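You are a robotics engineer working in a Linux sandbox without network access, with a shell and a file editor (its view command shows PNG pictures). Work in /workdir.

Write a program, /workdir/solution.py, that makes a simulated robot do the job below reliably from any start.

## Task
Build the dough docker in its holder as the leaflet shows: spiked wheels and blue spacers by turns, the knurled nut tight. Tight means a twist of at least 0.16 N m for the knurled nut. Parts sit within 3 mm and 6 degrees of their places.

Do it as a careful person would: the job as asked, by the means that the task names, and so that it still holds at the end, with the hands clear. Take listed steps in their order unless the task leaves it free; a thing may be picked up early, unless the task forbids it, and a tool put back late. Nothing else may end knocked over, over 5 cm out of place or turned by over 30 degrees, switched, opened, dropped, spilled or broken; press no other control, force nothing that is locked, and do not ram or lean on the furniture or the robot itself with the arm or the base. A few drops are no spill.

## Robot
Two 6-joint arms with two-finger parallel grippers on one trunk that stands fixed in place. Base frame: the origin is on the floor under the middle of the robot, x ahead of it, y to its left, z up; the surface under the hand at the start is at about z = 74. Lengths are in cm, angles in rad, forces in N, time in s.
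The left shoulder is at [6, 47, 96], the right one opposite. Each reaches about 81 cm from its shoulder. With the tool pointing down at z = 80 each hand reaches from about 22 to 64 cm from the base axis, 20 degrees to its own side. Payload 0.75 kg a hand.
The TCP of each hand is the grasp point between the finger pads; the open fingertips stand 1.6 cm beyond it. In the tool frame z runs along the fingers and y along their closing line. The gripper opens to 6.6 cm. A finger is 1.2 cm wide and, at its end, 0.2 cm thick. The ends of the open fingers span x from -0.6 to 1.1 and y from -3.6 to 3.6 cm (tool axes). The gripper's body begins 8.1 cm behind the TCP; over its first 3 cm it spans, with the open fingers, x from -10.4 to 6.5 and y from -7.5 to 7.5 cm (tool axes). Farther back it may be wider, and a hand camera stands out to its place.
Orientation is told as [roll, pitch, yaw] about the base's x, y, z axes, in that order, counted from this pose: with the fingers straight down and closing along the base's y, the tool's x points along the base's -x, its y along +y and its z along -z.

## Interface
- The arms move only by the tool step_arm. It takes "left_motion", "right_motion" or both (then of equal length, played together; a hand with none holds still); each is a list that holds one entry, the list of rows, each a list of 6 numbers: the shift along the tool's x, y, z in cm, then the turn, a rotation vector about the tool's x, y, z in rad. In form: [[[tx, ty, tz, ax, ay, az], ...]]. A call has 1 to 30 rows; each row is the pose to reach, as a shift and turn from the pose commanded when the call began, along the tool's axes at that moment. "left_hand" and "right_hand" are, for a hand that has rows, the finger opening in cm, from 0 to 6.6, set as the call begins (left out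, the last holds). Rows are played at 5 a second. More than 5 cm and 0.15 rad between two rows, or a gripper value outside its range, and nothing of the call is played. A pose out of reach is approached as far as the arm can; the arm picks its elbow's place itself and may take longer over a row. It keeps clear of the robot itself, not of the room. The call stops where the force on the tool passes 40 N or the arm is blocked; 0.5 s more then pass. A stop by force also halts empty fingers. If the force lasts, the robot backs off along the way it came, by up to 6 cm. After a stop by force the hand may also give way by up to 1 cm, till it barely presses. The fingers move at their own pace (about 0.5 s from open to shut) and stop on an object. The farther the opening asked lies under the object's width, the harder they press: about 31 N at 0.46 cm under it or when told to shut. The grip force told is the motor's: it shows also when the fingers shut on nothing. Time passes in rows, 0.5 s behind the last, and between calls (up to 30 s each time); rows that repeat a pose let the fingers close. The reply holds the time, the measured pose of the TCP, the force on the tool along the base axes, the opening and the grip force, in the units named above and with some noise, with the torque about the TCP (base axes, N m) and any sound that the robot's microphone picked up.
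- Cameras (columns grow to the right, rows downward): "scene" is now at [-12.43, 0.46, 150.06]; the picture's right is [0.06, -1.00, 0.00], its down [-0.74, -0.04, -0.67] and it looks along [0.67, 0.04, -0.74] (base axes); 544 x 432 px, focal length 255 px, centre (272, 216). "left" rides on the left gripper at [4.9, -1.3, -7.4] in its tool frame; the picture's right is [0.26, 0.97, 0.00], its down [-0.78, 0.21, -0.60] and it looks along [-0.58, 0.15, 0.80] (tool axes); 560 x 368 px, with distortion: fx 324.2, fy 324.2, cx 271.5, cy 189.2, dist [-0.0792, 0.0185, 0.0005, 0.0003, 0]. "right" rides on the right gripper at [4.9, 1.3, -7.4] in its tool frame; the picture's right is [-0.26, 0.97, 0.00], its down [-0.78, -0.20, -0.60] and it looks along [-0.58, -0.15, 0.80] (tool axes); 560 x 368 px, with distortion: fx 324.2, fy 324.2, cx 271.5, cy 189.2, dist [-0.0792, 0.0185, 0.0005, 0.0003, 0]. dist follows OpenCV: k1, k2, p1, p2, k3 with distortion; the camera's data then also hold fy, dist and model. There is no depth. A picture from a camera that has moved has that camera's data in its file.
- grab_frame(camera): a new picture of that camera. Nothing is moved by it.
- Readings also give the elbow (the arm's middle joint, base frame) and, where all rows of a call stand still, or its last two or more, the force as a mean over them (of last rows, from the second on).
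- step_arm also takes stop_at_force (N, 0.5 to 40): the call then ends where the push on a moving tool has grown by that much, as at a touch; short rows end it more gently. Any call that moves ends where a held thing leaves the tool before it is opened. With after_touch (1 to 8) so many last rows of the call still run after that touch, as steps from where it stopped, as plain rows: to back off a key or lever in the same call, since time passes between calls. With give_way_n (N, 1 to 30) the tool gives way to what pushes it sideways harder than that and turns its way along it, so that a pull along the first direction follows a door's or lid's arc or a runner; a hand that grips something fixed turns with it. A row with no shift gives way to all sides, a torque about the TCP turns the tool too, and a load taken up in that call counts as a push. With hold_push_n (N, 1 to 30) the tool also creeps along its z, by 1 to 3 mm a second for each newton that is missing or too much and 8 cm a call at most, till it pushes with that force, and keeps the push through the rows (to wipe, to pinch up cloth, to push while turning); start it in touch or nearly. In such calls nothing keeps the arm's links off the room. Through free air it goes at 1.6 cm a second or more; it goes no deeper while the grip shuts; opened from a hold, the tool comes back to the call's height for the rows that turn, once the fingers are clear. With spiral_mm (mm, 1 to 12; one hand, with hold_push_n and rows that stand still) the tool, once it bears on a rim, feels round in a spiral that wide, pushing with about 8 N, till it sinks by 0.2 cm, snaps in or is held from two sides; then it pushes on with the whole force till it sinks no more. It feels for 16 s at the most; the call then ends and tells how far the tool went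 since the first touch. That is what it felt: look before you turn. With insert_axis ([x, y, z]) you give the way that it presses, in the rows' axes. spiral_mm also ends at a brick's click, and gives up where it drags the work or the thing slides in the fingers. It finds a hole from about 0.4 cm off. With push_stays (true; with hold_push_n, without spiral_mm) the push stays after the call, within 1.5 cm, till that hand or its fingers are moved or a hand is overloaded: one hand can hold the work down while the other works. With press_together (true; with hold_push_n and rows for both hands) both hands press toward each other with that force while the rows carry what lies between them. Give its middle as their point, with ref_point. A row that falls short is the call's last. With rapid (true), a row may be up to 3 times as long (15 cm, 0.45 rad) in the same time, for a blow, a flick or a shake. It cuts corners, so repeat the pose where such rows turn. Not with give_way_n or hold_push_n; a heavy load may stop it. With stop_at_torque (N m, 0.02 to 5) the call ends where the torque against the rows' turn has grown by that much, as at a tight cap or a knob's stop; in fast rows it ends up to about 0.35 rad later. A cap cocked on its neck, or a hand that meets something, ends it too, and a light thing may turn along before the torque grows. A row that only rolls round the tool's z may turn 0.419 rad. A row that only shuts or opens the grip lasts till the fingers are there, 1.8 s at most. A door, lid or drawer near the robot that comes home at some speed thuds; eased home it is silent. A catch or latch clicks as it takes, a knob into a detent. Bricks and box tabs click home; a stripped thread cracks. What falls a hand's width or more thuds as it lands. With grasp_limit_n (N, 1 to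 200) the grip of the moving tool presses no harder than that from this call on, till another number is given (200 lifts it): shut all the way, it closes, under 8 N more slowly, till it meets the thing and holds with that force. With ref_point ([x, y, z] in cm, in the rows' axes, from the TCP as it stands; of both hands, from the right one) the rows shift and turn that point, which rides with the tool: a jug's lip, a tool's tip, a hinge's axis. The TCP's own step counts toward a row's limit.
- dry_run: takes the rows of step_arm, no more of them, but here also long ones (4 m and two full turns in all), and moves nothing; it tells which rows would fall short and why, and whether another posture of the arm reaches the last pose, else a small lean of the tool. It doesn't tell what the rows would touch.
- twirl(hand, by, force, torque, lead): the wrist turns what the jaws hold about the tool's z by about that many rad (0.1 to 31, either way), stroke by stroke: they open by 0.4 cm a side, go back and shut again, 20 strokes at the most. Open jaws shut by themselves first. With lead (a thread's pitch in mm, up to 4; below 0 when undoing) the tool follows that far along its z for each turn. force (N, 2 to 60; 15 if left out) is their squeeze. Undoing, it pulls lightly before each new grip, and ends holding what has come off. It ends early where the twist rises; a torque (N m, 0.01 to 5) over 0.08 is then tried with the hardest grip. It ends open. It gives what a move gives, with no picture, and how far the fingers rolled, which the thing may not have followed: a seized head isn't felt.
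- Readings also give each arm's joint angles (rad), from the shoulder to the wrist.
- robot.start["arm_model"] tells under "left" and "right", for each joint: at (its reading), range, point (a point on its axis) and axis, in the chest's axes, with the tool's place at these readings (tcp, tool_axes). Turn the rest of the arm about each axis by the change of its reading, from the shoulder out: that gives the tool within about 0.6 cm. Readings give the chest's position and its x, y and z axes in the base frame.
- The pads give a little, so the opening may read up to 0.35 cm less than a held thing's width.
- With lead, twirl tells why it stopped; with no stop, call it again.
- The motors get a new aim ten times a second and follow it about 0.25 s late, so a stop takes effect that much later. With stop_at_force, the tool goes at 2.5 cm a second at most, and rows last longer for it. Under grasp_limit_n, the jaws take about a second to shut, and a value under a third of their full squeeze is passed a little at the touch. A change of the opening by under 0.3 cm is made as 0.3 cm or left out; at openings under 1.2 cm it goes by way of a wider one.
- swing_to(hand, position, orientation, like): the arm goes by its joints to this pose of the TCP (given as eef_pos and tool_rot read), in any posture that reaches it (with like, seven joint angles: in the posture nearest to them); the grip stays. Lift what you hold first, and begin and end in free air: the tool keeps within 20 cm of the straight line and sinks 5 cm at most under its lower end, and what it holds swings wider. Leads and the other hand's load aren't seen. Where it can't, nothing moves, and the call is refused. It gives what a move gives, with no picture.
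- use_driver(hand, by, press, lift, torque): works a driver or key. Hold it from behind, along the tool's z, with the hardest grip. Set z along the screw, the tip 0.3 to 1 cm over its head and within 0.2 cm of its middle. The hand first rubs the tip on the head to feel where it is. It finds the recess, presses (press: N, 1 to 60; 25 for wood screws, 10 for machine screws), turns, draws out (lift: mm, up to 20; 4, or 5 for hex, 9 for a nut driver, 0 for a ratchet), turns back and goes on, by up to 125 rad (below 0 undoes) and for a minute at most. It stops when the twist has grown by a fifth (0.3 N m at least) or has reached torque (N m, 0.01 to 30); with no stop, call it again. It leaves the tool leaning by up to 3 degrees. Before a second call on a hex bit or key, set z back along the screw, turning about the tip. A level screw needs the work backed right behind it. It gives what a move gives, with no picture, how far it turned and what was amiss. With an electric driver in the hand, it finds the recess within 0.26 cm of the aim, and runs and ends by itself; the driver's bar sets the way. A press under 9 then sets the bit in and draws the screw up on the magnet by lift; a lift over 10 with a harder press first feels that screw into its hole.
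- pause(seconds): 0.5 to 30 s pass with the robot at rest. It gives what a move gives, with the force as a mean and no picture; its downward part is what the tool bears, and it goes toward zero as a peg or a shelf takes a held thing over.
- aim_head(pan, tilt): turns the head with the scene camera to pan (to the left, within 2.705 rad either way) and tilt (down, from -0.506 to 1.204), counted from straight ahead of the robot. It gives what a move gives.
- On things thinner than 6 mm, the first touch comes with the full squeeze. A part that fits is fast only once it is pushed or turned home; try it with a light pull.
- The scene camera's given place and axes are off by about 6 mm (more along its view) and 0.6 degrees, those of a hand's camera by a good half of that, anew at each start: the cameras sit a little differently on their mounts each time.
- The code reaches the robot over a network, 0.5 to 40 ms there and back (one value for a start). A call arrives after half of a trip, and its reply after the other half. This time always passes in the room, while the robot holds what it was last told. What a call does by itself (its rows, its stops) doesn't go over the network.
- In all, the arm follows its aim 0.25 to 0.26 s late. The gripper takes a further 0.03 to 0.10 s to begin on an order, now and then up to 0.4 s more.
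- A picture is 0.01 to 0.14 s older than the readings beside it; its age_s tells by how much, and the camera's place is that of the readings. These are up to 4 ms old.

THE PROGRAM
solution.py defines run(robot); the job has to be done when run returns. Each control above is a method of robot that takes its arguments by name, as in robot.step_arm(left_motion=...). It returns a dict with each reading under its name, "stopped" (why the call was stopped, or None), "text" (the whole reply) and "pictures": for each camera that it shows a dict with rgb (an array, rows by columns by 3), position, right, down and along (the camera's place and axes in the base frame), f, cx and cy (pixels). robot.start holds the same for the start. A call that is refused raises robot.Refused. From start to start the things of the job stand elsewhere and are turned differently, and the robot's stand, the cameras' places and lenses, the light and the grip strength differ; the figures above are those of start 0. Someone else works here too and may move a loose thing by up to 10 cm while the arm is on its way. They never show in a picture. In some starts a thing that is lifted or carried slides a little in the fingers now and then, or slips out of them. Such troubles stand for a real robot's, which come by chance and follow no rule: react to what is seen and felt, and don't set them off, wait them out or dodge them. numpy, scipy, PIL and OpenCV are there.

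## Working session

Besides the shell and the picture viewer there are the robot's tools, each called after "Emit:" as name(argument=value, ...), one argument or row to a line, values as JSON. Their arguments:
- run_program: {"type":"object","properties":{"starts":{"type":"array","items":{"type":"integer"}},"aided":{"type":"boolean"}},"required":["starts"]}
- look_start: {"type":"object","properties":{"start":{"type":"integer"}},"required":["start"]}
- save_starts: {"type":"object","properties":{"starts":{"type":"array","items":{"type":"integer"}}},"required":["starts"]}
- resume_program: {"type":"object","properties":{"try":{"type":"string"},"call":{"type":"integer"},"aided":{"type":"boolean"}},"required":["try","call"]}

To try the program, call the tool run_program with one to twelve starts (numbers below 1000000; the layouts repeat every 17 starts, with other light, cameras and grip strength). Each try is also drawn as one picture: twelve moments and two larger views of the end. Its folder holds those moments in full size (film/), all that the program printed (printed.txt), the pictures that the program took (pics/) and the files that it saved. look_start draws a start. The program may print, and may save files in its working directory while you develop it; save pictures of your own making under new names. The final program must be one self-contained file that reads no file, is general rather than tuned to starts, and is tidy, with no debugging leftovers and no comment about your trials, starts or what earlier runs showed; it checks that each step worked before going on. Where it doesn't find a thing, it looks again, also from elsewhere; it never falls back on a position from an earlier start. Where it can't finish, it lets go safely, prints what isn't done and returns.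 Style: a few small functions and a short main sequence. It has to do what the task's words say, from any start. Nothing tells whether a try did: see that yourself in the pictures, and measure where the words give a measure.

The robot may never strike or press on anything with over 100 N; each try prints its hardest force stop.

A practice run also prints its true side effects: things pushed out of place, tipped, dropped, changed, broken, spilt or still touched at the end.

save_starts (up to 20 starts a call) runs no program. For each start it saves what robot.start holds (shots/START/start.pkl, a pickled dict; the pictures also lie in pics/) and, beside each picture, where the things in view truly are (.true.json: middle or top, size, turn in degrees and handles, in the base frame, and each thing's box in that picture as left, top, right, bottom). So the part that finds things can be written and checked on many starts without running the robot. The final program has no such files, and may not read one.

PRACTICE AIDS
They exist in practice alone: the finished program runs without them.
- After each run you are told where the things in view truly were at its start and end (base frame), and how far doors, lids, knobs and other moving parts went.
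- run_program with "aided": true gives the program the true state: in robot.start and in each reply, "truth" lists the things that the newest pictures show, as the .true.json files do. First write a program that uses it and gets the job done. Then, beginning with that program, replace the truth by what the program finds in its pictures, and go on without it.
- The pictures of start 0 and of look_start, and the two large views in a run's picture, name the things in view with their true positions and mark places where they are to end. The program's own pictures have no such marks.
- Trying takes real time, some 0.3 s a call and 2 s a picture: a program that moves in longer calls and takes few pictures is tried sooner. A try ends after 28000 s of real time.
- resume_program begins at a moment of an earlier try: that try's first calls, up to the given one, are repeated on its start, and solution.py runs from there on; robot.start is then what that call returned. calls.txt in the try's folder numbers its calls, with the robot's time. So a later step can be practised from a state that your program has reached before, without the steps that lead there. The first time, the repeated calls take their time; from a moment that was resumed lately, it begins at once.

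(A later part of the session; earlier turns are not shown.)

View /workdir/v/a.png

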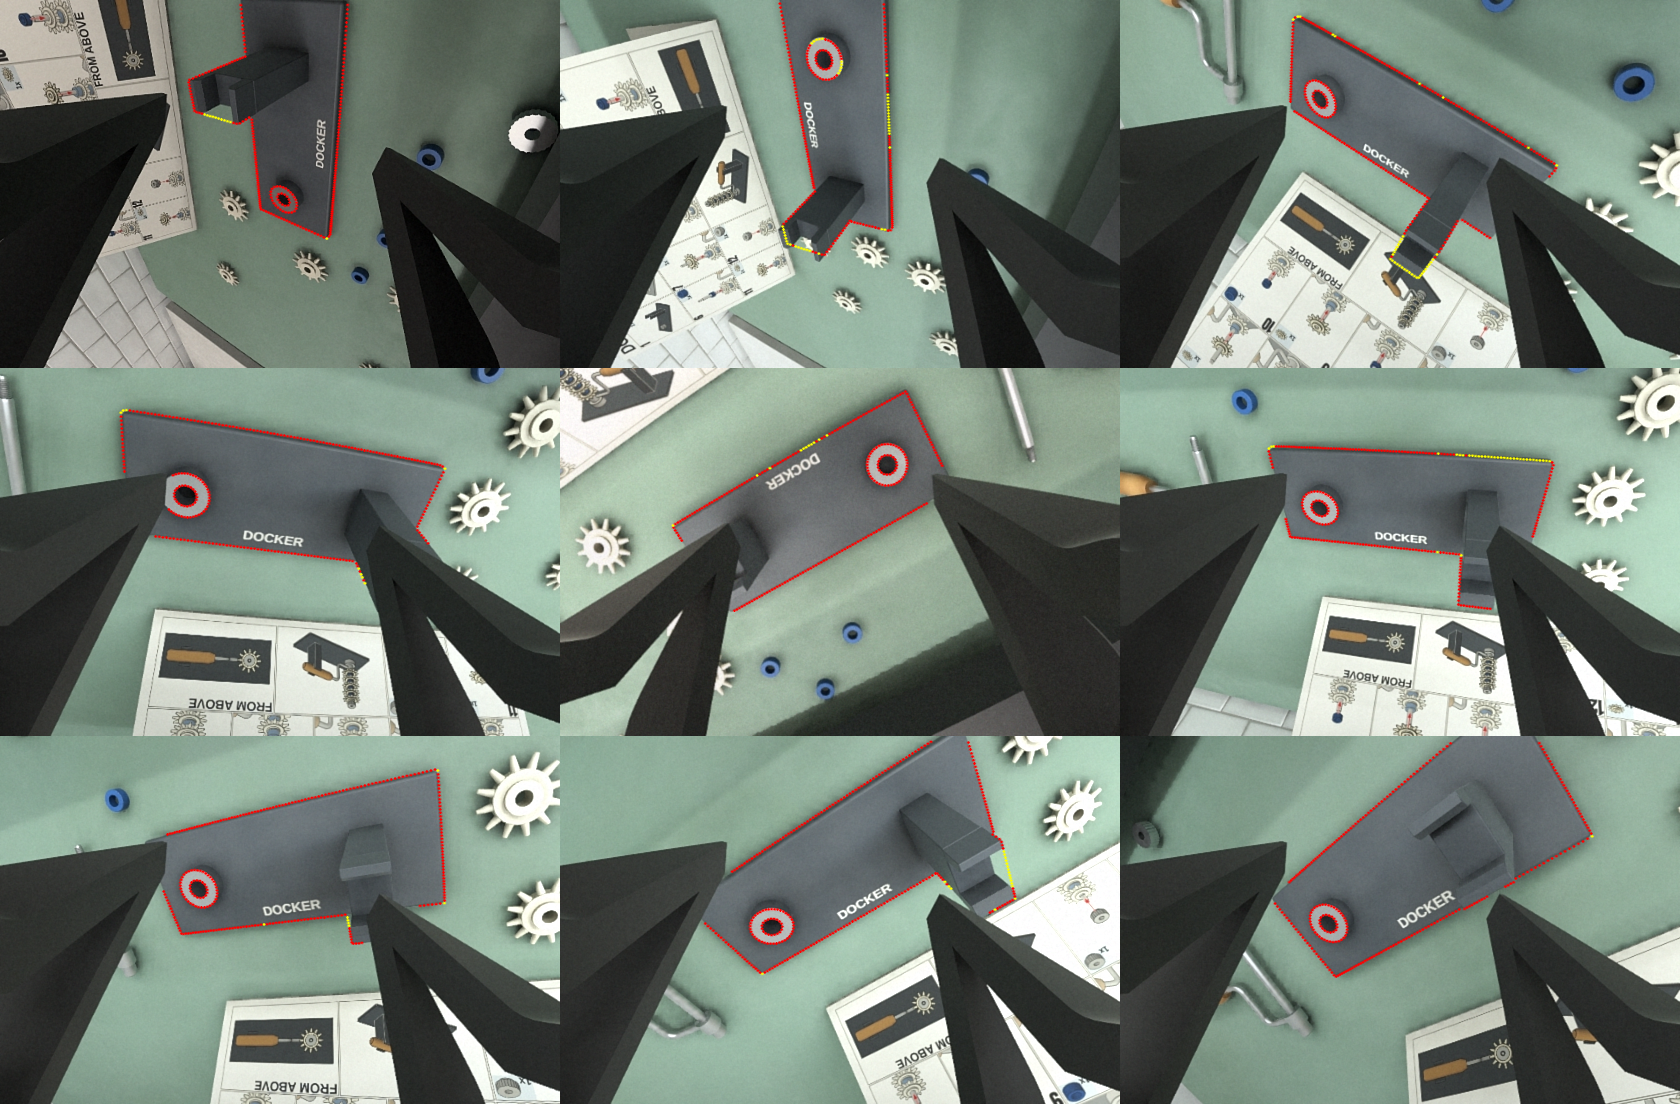

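```bash
cd /workdir; wc -l src/*.py tools/*.py; cat src/a_geo.py src/b_models.py src/c_view.py
```

```text
   81 src/a_geo.py
   78 src/b_models.py
  116 src/c_view.py
  143 src/d_arm.py
   63 src/e_maps.py
  209 src/f_bench.py
   23 tools/base0.py
   23 tools/base1.py
   68 tools/kin.py
   24 tools/lib.py
   14 tools/m.py
   60 tools/vis0.py
  902 total
"""Builds the dough docker in its holder: the frame, wheels and spacers by turns, the nut.

Lengths are in cm, angles in rad, and a pose is a 4 x 4 matrix in the base frame.
"""
from collections import namedtuple

import cv2
import numpy as np
from scipy.spatial.transform import Rotation

TABLE = 74.0


class Unfinished(Exception):
    """A step could not be done."""


# ---------------------------------------------------------------- poses and shapes

def shift(x=0.0, y=0.0, z=0.0):
    pose = np.eye(4)
    pose[:3, 3] = x, y, z
    return pose


def turn(x=0.0, y=0.0, z=0.0):
    pose = np.eye(4)
    pose[:3, :3] = cv2.Rodrigues(np.array([x, y, z], float))[0]
    return pose


def moved(step):
    """The pose of a shift and a rotation vector, given as six numbers."""
    return shift(*step[:3]) @ turn(*step[3:6])


def step_between(start, end):
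    """The shift and rotation vector that lead from one pose to another, in the first's axes."""
    pose = inverse(start) @ end
    return np.r_[pose[:3, 3], Rotation.from_matrix(pose[:3, :3]).as_rotvec()]


def apply(pose, points):
    return np.asarray(points, float) @ pose[:3, :3].T + pose[:3, 3]


def heading(pose):
    return np.arctan2(pose[1, 0], pose[0, 0])


def upright(point, yaw=0.0):
    return shift(*point) @ turn(z=yaw)


def tool(point, yaw, lean=0.0):
    """A tool pose with a level closing line; the fingers lean toward the camera's side, yaw."""
    return upright(point, yaw) @ turn(y=-lean) @ turn(x=np.pi)


def line(start, end, pitch=1.5):
    """The poses on the straight way from start to end."""
    step = step_between(start, end)
    count = int(max(norm(step[:3]) / pitch, norm(step[3:]) / 0.1)) + 1
    return [start @ moved(step * k / count) for k in range(1, count + 1)]


def ring(radius, z, count=32):
    angles = np.arange(count) * 2 * np.pi / count
    return np.c_[radius * np.cos(angles), radius * np.sin(angles), np.full(count, z)]


def lathed(*profile, count=32):
    """The corners of a round body about z, from (radius, z) pairs."""
    return np.vstack([ring(radius, z, count) for radius, z in profile])


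def block(xs, ys, zs):
    return np.array([(x, y, z) for x in xs for y in ys for z in zs], float)


inverse, norm = np.linalg.inv, np.linalg.norm


# ---------------------------------------------------------------- the things

# A solid is convex. Its edge lists the changes of (light, green, blue) of which one is met on
# leaving it, each scaled to 1; against numbers the solids behind that edge, 0 for none.
Solid = namedtuple("Solid", "corners edge against", defaults=(None, (0,)))
# A kind of thing: its solids, its patches of colour from above, the height at which they lie,
# the turns in which it is sought, its radius and its thickness.
Kind = namedtuple("Kind", "name solids patches level turns radius thickness", defaults=(0, 0))
# Something that stands in a hand's way: a rectangle grown by a radius, up to a height.
Obstacle = namedtuple("Obstacle", "pose half radius top")

TO_GREEN, TO_LIGHT, TO_DARK, FROM_BLUE = [(0, 25, 0)], [(5, 0, 0)], [(-5, 0, 0)], [(0, 0, -5)]
TO_ANY = TO_GREEN + TO_LIGHT + TO_DARK
DARK, STEEL, CREAM, BLUE, WOOD = range(5)
ALONG_X = turn(y=np.pi / 2)

SOCKET, RING_TOP, RING_RADIUS = shift(-7.5, 0, 0), 2.6, 1.8
PLATE = block((-12.5, 12.5), (-5, 5), (0.2, 0.95))
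HOLDER = Kind("holder", [
    Solid(PLATE, TO_GREEN),
    Solid(apply(SOCKET, ring(RING_RADIUS, RING_TOP)), TO_DARK, (0, 1)),
    Solid(apply(SOCKET, ring(0.845, RING_TOP)), TO_LIGHT, (2,)),
    Solid(block((6, 8.44), (-2.19, 2.19), (1, 10.7)), TO_GREEN),
], {DARK: [PLATE]}, 0.8, np.radians(range(0, 180, 3)))

# The frame's origin is the foot of its stub; z runs up the axle and x along the handle.
AXLE_TOP, WIRE_X, HANDLE_Z = 16.0, 4.8, 8.4
HANDLE = apply(shift(z=HANDLE_Z) @ ALONG_X, lathed((0.9, 8.1), (1.3, 9.3), (1.3, 18.4), (0.9, 19.1)))
FRAME_SOLIDS = [
    Solid(lathed((0.55, 0), (0.72, 0.3), (0.72, 1.4)), TO_ANY),
    Solid(lathed((0.45, 3.2), (0.45, 14.8)), TO_ANY),
    Solid(lathed((0.36, 14.8), (0.36, AXLE_TOP)), TO_ANY),
    Solid(apply(shift(z=2.3) @ ALONG_X, lathed((0.32, 1), (0.32, WIRE_X - 0.8))), TO_ANY),
    Solid(apply(shift(x=WIRE_X), lathed((0.32, 3.1), (0.32, HANDLE_Z - 0.8))), TO_ANY),
    Solid(apply(shift(z=HANDLE_Z) @ ALONG_X, lathed((0.32, WIRE_X + 0.8), (0.32, 8.1))), TO_ANY),
    Solid(lathed((1.0, 1.4), (1.0, 3.2)), TO_ANY),
    Solid(HANDLE, [(0, 0, 3)]),
]


def lying_frame(side):
    """The frame lying on one side or the other, with its pose within that kind's axes."""
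    lying = shift(-8, 8 * side, 1.0) @ turn(y=-0.02) @ turn(x=side * np.pi / 2)
    solids = [solid._replace(corners=apply(lying, solid.corners), edge=TO_GREEN) for solid in FRAME_SOLIDS]
    patches = {STEEL: [solid.corners for solid in solids[:-1]], WOOD: [solids[-1].corners]}
    return Kind("frame", solids, patches, 1.2, np.radians(range(0, 360, 4))), lying


LYING_FRAMES = [lying_frame(1), lying_frame(-1)]

SPIKES = [apply(shift(z=0.7) @ turn(z=k * np.pi / 6) @ ALONG_X, lathed((0.26, 1.7), (0.11, 2.8), count=8))
          for k in range(12)]
WHEEL = Kind("wheel", [Solid(spike, TO_DARK) for spike in SPIKES] + [
    Solid(lathed((1.75, 0.3), (1.75, 1.1))),
    Solid(ring(0.53, 1.4), TO_LIGHT, (13,)),
], {CREAM: SPIKES + [ring(1.75, 0)]}, 0.9, np.radians(range(0, 30, 6)), 2.8, 1.4)
SPACER = Kind("spacer", [
    Solid(lathed((1.0, 0), (1.0, 1.0)), FROM_BLUE),
    Solid(ring(0.55, 1.0), TO_LIGHT, (1,)),
], {BLUE: [ring(1.0, 0)]}, 0.7, [0.0], 1.0, 1.0)
NUT = Kind("nut", [
    Solid(ring(1.31, 1.5), TO_GREEN + TO_DARK),
    Solid(ring(0.42, 1.5), TO_LIGHT, (1,)),
], {STEEL: [ring(1.31, 0)]}, 1.4, [0.0], 1.35, 1.5)
STACK = [WHEEL, SPACER] * 4 + [WHEEL]

TIP = block((-0.2, 0.8), (0, 0.17), (1.65,))
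KNUCKLE = np.array([(-1.47, 0.35, -2), (1.6, 0.35, -2), (-1.47, 1.78, -2), (1.5, 1.78, -2)])


def finger_solids(opening):
    """The ends of the two fingers, then the rest of them, in the tool's axes."""
    middle = (TIP.mean(0) + 3 * KNUCKLE) / 4 + (TIP[[0, 2, 1, 3]] - TIP.mean(0)) / 4
    pieces = [(np.r_[TIP, middle], TO_LIGHT), (np.r_[middle, block((-3.2, 2.6), (0.5, 3.6), (-5.5,))], None)]
    return [Solid((corners + (0, opening / 2, 0)) * (1, side, 1), edge)
            for corners, edge in pieces for side in (1, -1)]


# ---------------------------------------------------------------- pictures

Fit = namedtuple("Fit", "pose support covariance")


def sample(image, pixels):
    pixels = pixels.astype(np.float32)
    return cv2.remap(image, pixels[..., 0], pixels[..., 1], cv2.INTER_LINEAR)


def camera_pose(picture):
    pose = shift(*picture["position"])
    axes = np.c_[picture["right"], picture["down"], picture["along"]]
    pose[:3, :3] = Rotation.from_matrix(axes).as_matrix()
    return pose


class View:
    """A picture, its camera's pose, and the pixels that are hidden by known things."""

    def __init__(self, picture, pose):
        self.picture, self.pose = picture, pose
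        self.rgb = cv2.GaussianBlur(picture["rgb"].astype(np.float32), (0, 0), 0.7)
        red, green, blue = cv2.split(np.log(cv2.GaussianBlur(self.rgb, (0, 0), 0.7) + 6))
        self.colour = np.dstack([(red + green + blue) / 3, green - (red + blue) / 2, blue - red])
        self.hidden = np.ones(red.shape, np.uint8)
        self.hidden[3:-3, 3:-3] = 0

    def project(self, points):
        local = apply(inverse(self.pose), points)
        flat = np.clip(local[..., :2] / np.maximum(local[..., 2:], 0.5), -2, 2)
        k1, k2 = self.picture.get("dist", (0, 0))[:2]
        square = (flat ** 2).sum(-1, keepdims=True)
        flat = flat * (1 + k1 * square + k2 * square ** 2)
        return flat * self.picture["f"] + (self.picture["cx"], self.picture["cy"])

    def outline(self, corners):
        """Points along the outline of a convex body, their pixels and the outward normals."""
        local = apply(inverse(self.pose), corners)
        flat = local[:, :2] / np.maximum(local[:, 2:], 0.5) * self.picture["f"]
        hull = cv2.convexHull(flat.astype(np.float32), returnPoints=False)[:, 0]
        hull = np.r_[hull, hull[0]]
        along = np.r_[0, np.cumsum(norm(np.diff(flat[hull], axis=0), axis=1))]
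        stops = np.linspace(0, along[-1], int(np.clip(along[-1] / 3, 12, 250)), endpoint=False)
        points, ahead = (np.array([np.interp(stops + extra, along, column)
                                   for column in corners[hull].T]).T for extra in (0.3, 0.4))
        pixels = self.project(points)
        tangents = self.project(ahead) - pixels
        return points, pixels, tangents[:, ::-1] * (1, -1) / (norm(tangents, axis=1)[:, None] + 1e-9)

    def hide(self, solids, pose, margin=4):
        for solid in solids:
            pixels = self.outline(apply(pose, solid.corners))[1].astype(np.int32)
            cv2.fillPoly(self.hidden, [pixels], 1)
            cv2.polylines(self.hidden, [pixels], True, 1, 2 * margin + 1)

    def edges(self, solids, pose, span):
        """Seeks each solid's outline within span pixels of where the pose puts it.

        Gives the points sought, the pixels found, the normals, and which were found.
        """
        outlines = [self.outline(apply(pose, solid.corners)) for solid in solids]
        labels = np.zeros_like(self.hidden)
        for number, (_, pixels, _) in enumerate(outlines, 1):
            cv2.fillPoly(labels, [np.round(pixels).astype(np.int32)], number)
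        labels[self.hidden > 0] = 255
        offsets = np.arange(-span - 2, span + 2.1, 0.5)
        results = []
        for number, (solid, (points, pixels, normals)) in enumerate(zip(solids, outlines), 1):
            outside, inside = (labels[tuple(np.clip(np.round(pixels + side * normals).astype(int)[:, ::-1],
                                                    0, np.array(labels.shape) - 1).T)] for side in (2.5, -2))
            keep = np.isin(outside, solid.against) & (inside <= number)
            if solid.edge is None or not keep.any():
                continue
            probes = pixels[keep, None] + offsets[:, None] * normals[keep, None]
            rgb, colour = sample(self.rgb, probes), sample(self.colour, probes)
            slope = norm(rgb[:, 6:-2] - rgb[:, 2:-6], axis=2)
            change = (colour[:, 8:] - colour[:, :-8]) @ np.transpose(solid.edge)
            match = np.clip(change.max(2), 0, 1) * (sample(self.hidden, probes)[:, 4:-4] == 0)
            peak = (slope[:, 1:-1] >= slope[:, :-2]) & (slope[:, 1:-1] > slope[:, 2:])
            score = peak * (match * np.sqrt(slope) * np.exp(-(offsets[4:-4] / span) ** 2))[:, 1:-1]
            rows, best = np.arange(len(score)), score.argmax(1) + 1
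            before, at, after = (slope[rows, best + k] for k in (-1, 0, 1))
            found = offsets[best + 4] + np.clip((after - before) / (8 * at - 4 * before - 4 * after + 1e-6), -0.5, 0.5)
            results.append((points[keep], pixels[keep] + found[:, None] * normals[keep], normals[keep],
                            (match[rows, best] > 0.5) & (score.max(1) > 0)))
        return [np.concatenate(part) for part in zip(*results)]

    def fit(self, solids, guess, spread, spans=(8, 5, 3, 2)):
        """Moves the guessed pose, within about spread, till the solids' outlines lie on edges.

        The support is the share of the visible outline that then has an edge within a pixel.
        A seventh unknown takes up the blur, which puts all edges a little out or in.
        """
        state, stiffness = np.zeros(7), np.diag(1 / np.r_[spread, 0.4] ** 2)
        for span in spans:
            pose = guess @ moved(state)
            found = self.edges(solids, pose, span)
            if not found or found[3].sum() < 10:
                return Fit(guess, 0.0, None)
            points, pixels, normals, good = found
            points = apply(inverse(pose), points)

            def misses(state):
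                projected = self.project(apply(guess @ moved(state), points))
                return ((projected - pixels) * normals).sum(1) + state[6]

            for scale in (span / 2, span / 3, span / 4):
                miss = misses(state)
                slopes = np.array([misses(state + 1e-5 * unit) - miss for unit in np.eye(7)]) / 1e-5
                weighted = slopes * good / (1 + (miss / scale) ** 2) ** 2
                covariance = inverse(weighted @ slopes.T + stiffness)
                state = state - covariance @ (weighted @ miss + stiffness @ state)
        return Fit(guess @ moved(state), np.mean(good & (abs(misses(state)) < 1)), covariance[:6, :6])
```

```bash
cd /workdir; cat src/d_arm.py src/e_maps.py
```

```text
# ---------------------------------------------------------------- the arms

UPPER_ARM, FOREARM, HAND = np.array([5.955, 0, 30]), 30.0, 19.98
LOWEST = np.array([-3.0, -1.7, 0.3, -3.0, 0.15, -3.03])
HIGHEST = np.array([3.0, 1.2, 3.05, 3.0, 2.17, 3.03])
SPARE = np.array([0.1, 0.1, 0.33, 0.2, 0.15, 0.1])
OPEN = 6.6
# Balls (x, y, z, radius) that enclose the hand, and a finger whose pad lies at y = 0.
HAND_BALLS = np.array([(0, 5.5, -9.2, 2.4), (0, -5.5, -9.2, 2.4), (0, 0, -10, 3.2), (4.7, 1, -8.6, 2.2),
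                       (4.7, -1, -8.6, 2.2), (-6, 0, -12.2, 3), (-10, 0, -12.2, 3.2), (0, 0, -15, 4), (0, 0, -20, 4)])
FINGER_BALLS = np.array([(0.3, 0.1, 1.2, 0.55), (0.25, 0.45, 0.2, 0.9), (0.1, 0.9, -1.6, 1.4),
                         (0, 1.5, -4.2, 2.3), (0, 2, -7, 2.3)])


class Arm:
    """An arm with soft, sticky joints whose readings are off by fixed errors.

    Joints are given as they are read; poses as they truly are.
    """

    def __init__(self, robot, side, errors):
        self.robot, self.side = robot, side
        self.sign = 1 if side == "left" else -1
        self.shoulder = np.array([6, 47 * self.sign, 96.0])
        self.errors = errors  # of the six joints, then of the camera's mount
        self.sag = np.zeros(6)
        self.load = np.zeros((0, 4))
        self.read(robot.start)
        self.aim = self.forward(self.joints)
        self.mount = inverse(self.aim) @ camera_pose(robot.start["pictures"][side])
        self.mount[:3, 3] = 4.855, -1.29 * self.sign, -7.385

    def links(self, joints):
        """The poses of the elbow and of the TCP."""
        elbow = shift(*self.shoulder) @ turn(z=joints[0]) @ turn(y=joints[1]) @ shift(*UPPER_ARM) @ turn(y=joints[2])
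        wrist = elbow @ shift(z=FOREARM) @ turn(z=joints[3]) @ turn(y=joints[4]) @ turn(z=joints[5])
        return elbow, wrist @ shift(z=HAND)

    def forward(self, joints):
        return self.links(joints)[1]

    def backward(self, pose):
        x, y, z = pose[:3, 3] - HAND * pose[:3, 2] - self.shoulder
        upper, kink = norm(UPPER_ARM), np.arctan2(UPPER_ARM[0], UPPER_ARM[2])
        bend = np.arccos(np.clip((x * x + y * y + z * z - upper ** 2 - FOREARM ** 2) / (2 * upper * FOREARM), -1, 1))
        pitch = np.arctan2(np.hypot(x, y), z) - np.arctan2(FOREARM * np.sin(bend), upper + FOREARM * np.cos(bend))
        wrist = turn(y=-pitch - bend) @ turn(z=-np.arctan2(y, x)) @ pose
        return np.array([np.arctan2(y, x), pitch - kink, bend + kink, np.arctan2(wrist[1, 2], wrist[0, 2]),
                         np.arccos(np.clip(wrist[2, 2], -1, 1)), np.arctan2(wrist[2, 1], -wrist[2, 0])])

    def joints_for(self, pose):
        return self.backward(pose) - self.errors[:6]

    def reaches(self, pose, spare=1.0):
        joints = self.joints_for(pose)
        return (joints > LOWEST + spare * SPARE).all() and (joints < HIGHEST - spare * SPARE).all()

    @property
    def pose(self):
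        return self.forward(self.joints + self.errors[:6])

    def camera(self, joints, errors):
        return self.forward(joints + errors[:6]) @ self.mount @ moved(errors[6:])

    def balls(self, joints, opening=None):
        """Balls that enclose the forearm, the hand and its load."""
        elbow, pose = self.links(joints + self.errors[:6])
        finger = FINGER_BALLS + (0, (self.opening if opening is None else opening) / 2, 0, 0)
        hand = np.r_[HAND_BALLS, finger, finger * (1, -1, 1, 1), self.load]
        forearm = apply(elbow, [(0, 0, z) for z in (0, 8, 16, 24)])
        return np.r_[np.c_[apply(pose, hand[:, :3]), hand[:, 3]], np.c_[forearm, [4] * 4]]

    def read(self, reply):
        pose = shift(*reply[self.side + "_eef_pos"])
        pose[:3, :3] = Rotation.from_euler("xyz", reply[self.side + "_tool_rot"]).as_matrix()
        self.joints = self.backward(pose @ turn(y=np.pi))
        self.opening = reply[self.side + "_opening"]
        self.reply = reply

    def look(self):
        picture = self.robot.grab_frame(camera=self.side)["pictures"][self.side]
        return View(picture, self.camera(self.joints, self.errors))

    def friction(self, joints):
        """How far the aim must lead each joint to move it."""
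        reach = norm(self.forward(joints)[:2, 3] - self.shoulder[:2])
        return np.array([4, 2 + 0.15 * reach, 4.5, 1.5, 1.5, 4]) / 1000

    def anchor(self):
        """Takes the aim to be where the arm is, after the robot has set it by itself."""
        self.aim = self.forward(self.joints - self.sag)

    def play(self, aims, opening=None, **options):
        """Plays the aims as rows; tells whether all were played."""
        for first in range(0, len(aims), 30):
            rows = aims[first:first + 30]
            call = {self.side + "_motion": [[step_between(self.aim, pose).tolist() for pose in rows]]}
            if opening is not None:
                call[self.side + "_hand"] = float(opening)
            self.read(self.robot.step_arm(**call, **options))
            self.aim = rows[-1]
            if self.reply["stopped"] or "out of reach" in self.reply["text"]:
                self.anchor()
                return False
        return True

    def grip(self, opening, rows=4):
        self.play([self.aim] * rows, opening)

    def follow(self, path, opening=None, free=True):
        """Moves through a list of joint angles, leading each joint by its friction.

        In free air, what is left of the lag is taken as the sag of the joints.
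        """
        aims, before = [self.aim], self.joints
        for joints in np.clip(path, LOWEST, HIGHEST):
            way = np.sign(joints - before) * (abs(joints - before) > 0.0008)
            lead, before = way * self.friction(joints), joints
            aim = self.forward(joints - self.sag + lead)
            step = step_between(aims[-1], aim)
            aims += [aim] if norm(step[:3]) < 4.9 and norm(step[3:]) < 0.147 else line(aims[-1], aim, 4.5)
        played = self.play(aims[1:] + aims[-1:], opening)
        if played and free:
            self.sag += (self.joints - joints) * abs(way)
        return played

    def slide(self, goal, opening=None, free=True, pitch=1.5):
        """Moves straight to a pose."""
        return self.follow([self.joints_for(pose) for pose in line(self.pose, goal, pitch)], opening, free)

    def miss(self, goal):
        step = step_between(self.pose, goal)
        return max(norm(step[:3]), 6 * norm(step[3:]))

    def settle(self, goal, within=0.1, tries=4):
        """Moves straight to a pose and corrects till the readings show that it is there."""
        for _ in range(tries):
            if self.miss(goal) < within:
                return True
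            self.slide(goal)
        return self.miss(goal) < within


# ---------------------------------------------------------------- the table from above

CELL, CORNER = 0.25, np.array([12.0, -62.0])
GRID = np.moveaxis(np.mgrid[:300, :496], 0, 2) * CELL + CORNER


def cell(point):
    return tuple(np.clip(np.round((np.asarray(point)[..., :2] - CORNER) / CELL).astype(int),
                         0, np.array(GRID.shape[:2]) - 1).T)


def disc(radius):
    size = 2 * int(radius / CELL) + 1
    return cv2.getStructuringElement(cv2.MORPH_ELLIPSE, (size, size))


class Overhead:
    """A view laid out at a height over the table, as shares of the colours that things have."""

    def __init__(self, view, level):
        pixels = view.project(np.dstack([GRID, np.full(GRID.shape[:2], TABLE + level)]))
        self.seen = sample(1 - view.hidden, pixels) > 0
        light, green, blue = cv2.split(sample(view.colour, pixels))
        smooth = cv2.blur(green, (9, 9)) - 0.3 * cv2.blur(abs(blue), (9, 9))
        self.colours = np.zeros((5, *light.shape), np.float32)
        self.table = np.zeros_like(self.seen)
        if self.seen.sum() < 100:
            return
        table = self.seen & (smooth >= np.percentile(smooth[self.seen], 75))
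        other = np.clip((np.median(green[table]) - green - 0.025) / 0.05, 0, 1)
        blue = blue - np.median(blue[table])
        around = cv2.medianBlur(np.clip(light * 40, 0, 255).astype(np.uint8), 41) / 40
        self.colours[BLUE] = np.clip((blue - 0.15) / 0.2, 0, 1)
        self.colours[WOOD] = np.clip((-blue - 0.3) / 0.2, 0, 1)
        grey = other * (1 - self.colours[BLUE]) * (1 - self.colours[WOOD])
        self.colours[DARK] = other * np.clip((np.percentile(light[table], 90) + 0.1 - light) / 0.2, 0, 1)
        self.colours[STEEL] = grey * np.clip((light - around + 0.5) / 0.3, 0, 1)
        self.colours[CREAM] = grey * np.clip((light - around) / 0.15, 0, 1)
        self.table = self.seen & (other < 0.5) & (self.colours[BLUE] < 0.5)

    def matches(self, kind, least):
        """The places where the kind's patches show, and not around them: (score, pose), best first."""
        reach = int(max(norm(patch[:, :2], axis=1).max() for patch in sum(kind.patches.values(), [])) / CELL) + 8
        coarse = 2 if reach > 30 else 1
        shrink = lambda image: cv2.blur(np.float32(image), (coarse, coarse))[::coarse, ::coarse]
        images = {colour: shrink(self.colours[colour] * self.seen) for colour in kind.patches}
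        scores = np.zeros((len(kind.turns), *shrink(self.seen).shape), np.float32)
        for score, yaw in zip(scores, kind.turns):
            for colour, patches in kind.patches.items():
                shape = np.zeros((2 * reach + 1,) * 2, np.uint8)
                for patch in patches:
                    corners = apply(turn(z=yaw), patch)[:, 1::-1] / CELL + reach
                    cv2.fillConvexPoly(shape, cv2.convexHull(np.int32(corners * 16)), 1, shift=4)
                around = cv2.dilate(shape, disc(1.3)) - cv2.dilate(shape, disc(0.3))
                kernel = shrink(shape) / shrink(shape).sum() - shrink(around) / shrink(around).sum()
                score += cv2.filter2D(images[colour], -1, kernel, borderType=cv2.BORDER_CONSTANT) / len(images)
        best = scores.max(0)
        peaks = np.argwhere((best > least) & (best == cv2.dilate(best, disc(max(kind.radius, 1.5)))))
        found = [(best[i, j], upright([*GRID[i * coarse, j * coarse], TABLE], kind.turns[scores[:, i, j].argmax()]))
                 for i, j in peaks]
        return sorted(found, key=lambda match: -match[0])
```

```bash
cd /workdir; cat src/f_bench.py tools/lib.py; ls runs; ls shots/2 shots/2/pics
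```

```text
# ---------------------------------------------------------------- the bench and what lies on it

Thing = namedtuple("Thing", "kind pose")
Option = namedtuple("Option", "cost arm poses opening", defaults=(None,))
YAWS = np.radians(range(0, 360, 15))
ROBOT_BASE = Obstacle(shift(-33, 0, 0), (50, 70), 0, 84.0)
ON_TABLE = np.array([1, 1, 0.05, 0.005, 0.005, 0.2])


def footprint(thing):
    """What a thing that lies or stands on the table keeps a hand away from."""
    if thing.kind is HOLDER:
        return [Obstacle(thing.pose, (12.5, 5), 0, TABLE + 1),
                Obstacle(thing.pose @ SOCKET, (0, 0), RING_RADIUS, TABLE + RING_TOP),
                Obstacle(thing.pose @ shift(7.2), (1.25, 2.2), 0, TABLE + 10.9)]
    if thing.kind.radius:
        return [Obstacle(thing.pose, (0, 0), thing.kind.radius, TABLE + thing.kind.thickness)]
    boxes = [(solid.corners.min(0), solid.corners.max(0)) for solid in thing.kind.solids]
    return [Obstacle(thing.pose @ shift(*(low + high) / 2), (high - low)[:2] / 2, 0, TABLE + high[2])
            for low, high in boxes]


def gap(obstacle, points):
    """How far points lie beside an obstacle."""
    flat = (points[..., :2] - obstacle.pose[:2, 3]) @ obstacle.pose[:2, :2]
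    beyond = abs(flat) - obstacle.half
    return norm(np.maximum(beyond, 0), axis=-1) + np.minimum(beyond.max(-1), 0) - obstacle.radius


def best_of(fits):
    return max(fits, key=lambda fit: fit.support, default=Fit(None, 0.0, None))


def find_holder(view, spread):
    """The holder's pose by its plate; its socket and fork tell which way round it stands."""
    matches = Overhead(view, HOLDER.level).matches(HOLDER, 0.4)[:2]
    return best_of(view.fit(HOLDER.solids, pose @ turn(z=yaw) @ shift(along), spread, (14, 10, 7, 5, 3, 2))
                   for _, pose in matches for yaw in (0, np.pi) for along in (0, -1.2, 1.2))


class Bench:
    """Both arms, what is known of the table, and how to get about over it."""

    def __init__(self, robot):
        self.robot = robot
        self.state = np.zeros(27)  # the errors of both arms, then the holder's x, y and yaw
        self.doubt = np.diag(np.r_[([0.02] * 3 + [0.05] * 3 + [0.3] * 3 + [0.004] * 3) * 2, 5, 5, 0.3] ** 2)
        self.left, self.right = Arm(robot, "left", self.state[:12]), Arm(robot, "right", self.state[12:24])
        self.arms = [self.left, self.right]
        self.holder = None
        self.things = []
        self.built = []
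        self.bare = np.zeros(GRID.shape[:2], bool)
        self.seen = np.zeros(GRID.shape[:2], bool)
        self.room = np.clip(50 - GRID[..., 0], 0, None)

    def other(self, arm):
        return self.right if arm is self.left else self.left

    def obstacles(self, but=()):
        things = [thing for thing in self.things + [self.holder] if thing and not any(thing is one for one in but)]
        obstacles = [ROBOT_BASE] + [obstacle for thing in things for obstacle in footprint(thing)]
        if self.built and not any(self.built is one for one in but):
            obstacles += [Obstacle(self.holder.pose @ SOCKET, (0, 0), 2.8, TABLE + 17.3),
                          Obstacle(self.holder.pose @ shift(4), (7, 0), 1.3, TABLE + 11)]
        return obstacles

    def clearance(self, arm, balls, obstacles):
        """The least gap between some balls and the obstacles, the leaflet or the other arm."""
        centres, radii = balls[:, :3], balls[:, 3]
        height = centres[:, 2] - TABLE
        beside = np.array([gap(obstacle, centres) for obstacle in obstacles] + [self.room[cell(centres)] + 0.25 * height])
        above = centres[:, 2] - np.array([obstacle.top for obstacle in obstacles] + [TABLE + 27])[:, None]
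        gaps = np.hypot(np.maximum(beside, 0), np.maximum(above, 0)) + np.minimum(np.maximum(beside, above), 0)
        other = self.other(arm)
        others = other.balls(other.joints)
        apart = norm(centres[:, None] - others[:, :3], axis=2) - others[:, 3]
        return (np.minimum(gaps.min(0), apart.min(1)) - radii).min()

    def choose(self, options, but=()):
        """The cheapest option whose poses are all in reach and clear, or None."""
        obstacles, ranked = self.obstacles(but), []
        for option in options:
            arm = option.arm
            if all(arm.reaches(pose) for pose in option.poses):
                path = [arm.joints_for(pose) for pose in option.poses]
                strain = np.maximum(0, 3 - np.minimum(path - LOWEST, HIGHEST - np.array(path)) / SPARE).max(0).sum()
                ranked.append((option.cost + 0.3 * abs(path[0] - arm.joints).max() + 0.3 * strain, option, path))
        best, least = None, np.inf
        for cost, option, path in sorted(ranked, key=lambda entry: entry[0]):
            if cost < least:
                balls = np.vstack([option.arm.balls(joints, option.opening) for joints in path])
                room = self.clearance(option.arm, balls, obstacles)
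                cost += 2 * max(0, 1.2 - room)
                if room > 0 and cost < least:
                    best, least = option._replace(cost=cost), cost
        return best

    def route(self, arm, goal):
        """Joint angles that lead to a pose without touching anything, over it if need be."""
        obstacles = self.obstacles() + [Obstacle(np.eye(4), (200, 200), 0, TABLE)]
        start, end, rest = arm.joints, arm.joints_for(goal), arm.joints_for(self.rest(arm))
        wanted = min(2.5, *(self.clearance(arm, arm.balls(joints), obstacles) - 0.3 for joints in (start, end)))
        lifts = [np.array([0, -lift, 0, 0, 0, 0]) for lift in (0.12, 0.25, 0.4, 0.6)]
        detours = ([[]] + [stops for lift in lifts for stops in ([(start + end) / 2 + lift], [start + lift, end + lift])]
                   + [[start + lift, rest, end + lift] for lift in lifts])
        for stops in detours:
            path = [start]
            for stop in stops + [end]:
                fine = [arm.forward(joints) for joints in np.linspace(path[-1], stop, 7)]
                steps = np.array([step_between(*pair) for pair in zip(fine, fine[1:])])
                count = 6 * max(norm(steps[:, :3], axis=1).max() / 4.7, norm(steps[:, 3:], axis=1).max() / 0.14)
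                path += list(np.linspace(path[-1], stop, int(count) + 2)[1:])
            checked = path[1:] + [(one + two) / 2 for one, two in zip(path, path[1:])]
            if self.clearance(arm, np.vstack([arm.balls(joints) for joints in checked]), obstacles) >= wanted:
                return path[1:]
        raise Unfinished(f"no free way for the {arm.side} arm")

    def travel(self, arm, goal, opening=None):
        """Takes a hand through free air to a pose; a move that was cut short is taken up again."""
        for _ in range(3):
            if arm.follow(self.route(arm, goal), opening):
                return
        raise Unfinished(f"the {arm.side} arm was stopped on its way")

    def rest(self, arm):
        return tool((34, 42 * arm.sign, TABLE + 27), np.pi - 0.5 * arm.sign)

    def park(self, arm):
        if arm.miss(self.rest(arm)) > 5:
            self.travel(arm, self.rest(arm))

    def look(self, arm):
        """A picture by a hand's camera, with the fingers marked as hiding what is behind them."""
        view = arm.look()
        view.hide(finger_solids(arm.opening), arm.pose)
        return view

    def viewpoints(self, arm, point, distance):
        """Poses from which the camera sees a point in front of the fingers; steep views are cheaper."""
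        sight = arm.mount[:3, 3] + distance * np.array([-np.sin(0.33), 0, np.cos(0.33)])
        return [Option(abs(lean - 0.3), arm, [tool(point, yaw, lean) @ shift(*-sight)])
                for yaw in YAWS for lean in (-0.5, -0.25, 0, 0.3, 0.6, 0.9)]

    def look_at(self, point, distance, arms=None):
        """Looks at a point with the hand that is best placed for it."""
        for arm in sorted(arms or self.arms, key=lambda arm: norm(arm.shoulder - point)):
            self.park(self.other(arm))
            option = self.choose(self.viewpoints(arm, point, distance))
            if option:
                self.travel(arm, option.poses[0], OPEN)
                return self.look(arm)
        return None

    def learn(self, predict, seen, noise):
        """Kalman update of the state by a pose seen in a camera's axes; refuses a wild one."""
        state = self.state.copy()
        for _ in range(3):
            expected = predict(state)
            slopes = np.array([step_between(expected, predict(state + 1e-5 * unit)) for unit in np.eye(27)]).T / 1e-5
            miss = step_between(expected, seen) + slopes @ (state - self.state)
            weight = inverse(slopes @ self.doubt @ slopes.T + noise)
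            gain = self.doubt @ slopes.T @ weight
            state = self.state + gain @ miss
        if miss @ weight @ miss > 40:
            return False
        self.state[:] = state
        self.doubt -= gain @ slopes @ self.doubt
        return True

    def errors_in(self, state, arm):
        return state[:12] if arm is self.left else state[12:24]

    def learn_mount(self, arm):
        """Finds how the camera sits on its mount, from the outline of the fingers."""
        view = arm.look()
        fits = [view.fit(finger_solids(arm.opening), arm.pose @ shift(*offset), [0.4] * 3 + [0.008] * 3, (24, 16, 10, 6, 3, 2))
                for offset in block(*[(-0.3, 0, 0.3)] * 3)]
        fit = best_of(fits)
        return fit.support > 0.85 and self.learn(
            lambda state: inverse(arm.mount @ moved(self.errors_in(state, arm)[6:])), inverse(view.pose) @ fit.pose,
            fit.covariance + np.diag([0.01] * 3 + [0.004] * 3) ** 2)

    def learn_from_holder(self, arm, view):
        """Learns the arm's errors and the holder's place from a view of the holder."""
        fit = find_holder(view, [1.5] * 3 + [0.06] * 3)
        if fit.support < 0.75:
            return False

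        def predict(state):
            camera = arm.camera(arm.joints, self.errors_in(state, arm))
            return inverse(camera) @ upright((*state[24:26], TABLE), state[26])

        seen, noise = inverse(view.pose) @ fit.pose, fit.covariance + np.diag([0.12] * 3 + [0.003] * 3) ** 2
        if not self.learn(predict, seen, noise):
            self.holder_moved(fit.pose)
            if not self.learn(predict, seen, noise):
                return False
        view.pose = arm.camera(arm.joints, arm.errors)
        self.holder = Thing(HOLDER, upright((*self.state[24:26], TABLE), self.state[26]))
        return True

    def holder_moved(self, pose):
        self.holder = Thing(HOLDER, pose)
        self.state[24:] = *pose[:2, 3], heading(pose)
        self.doubt[24:], self.doubt[:, 24:] = 0, 0
        self.doubt[24:, 24:] = np.diag([5, 5, 0.3]) ** 2
import sys,json,glob,pickle,time; sys.path.insert(0,'/workdir/tools')
exec(''.join(open(f).read() for f in sorted(glob.glob('/workdir/src/[a-y]_*.py'))))
from vis0 import tile
np.set_printoptions(precision=3,suppress=True,linewidth=170)
def load(f):
    pic=json.load(open(f+'.json')); pic['rgb']=cv2.imread(f+'.png')[:,:,::-1].copy(); return View(pic,camera_pose(pic))
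def show(v,solids,pose,sc=3,span=2,pad=15,im=None,crop=True):
    if im is None: im=cv2.resize(v.picture['rgb'][:,:,::-1],None,fx=sc,fy=sc,interpolation=cv2.INTER_CUBIC)
    f=v.edges(solids,pose,span)
    if not f: return im
    P,px,n,g=f; u=v.project(P)
    for a,b,k in zip(u,px,g):
        cv2.circle(im,tuple(map(int,np.round(((a+.5)*sc-.5)*16))),12,(0,0,255) if k and norm(a-b)<1.2 else (0,255,255),-1,cv2.LINE_AA,4)
    if not crop: return im
    lo=np.maximum(u.min(0)-pad,0).astype(int)*sc; hi=(u.max(0)+pad).astype(int)*sc
    return im[lo[1]:hi[1],lo[0]:hi[0]]
class Fake:
    def __init__(s,start): s.start=start
def start(s): return pickle.load(open(f'/workdir/shots/{s}/start.pkl','rb'))
def things(s):
    th={}
    for f in glob.glob(f'/workdir/shots/{s}/pics/*.true.json'):
        for t in json.load(open(f))['things']: th[(t['name'],tuple(t['centre']))]=t
    return list(th.values())
002_start1
003_start1
004_start1
005_start1
006_start1
007_start1
008_start1
009_start2
010_start13
010_start2
011_start13
011_start2
shots/2:
pics
start.pkl

shots/2/pics:
000_left.json
000_left.png
000_left.true.json
000_right.json
000_right.png
000_right.true.json
000_scene.json
000_scene.png
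000_scene.true.json
```

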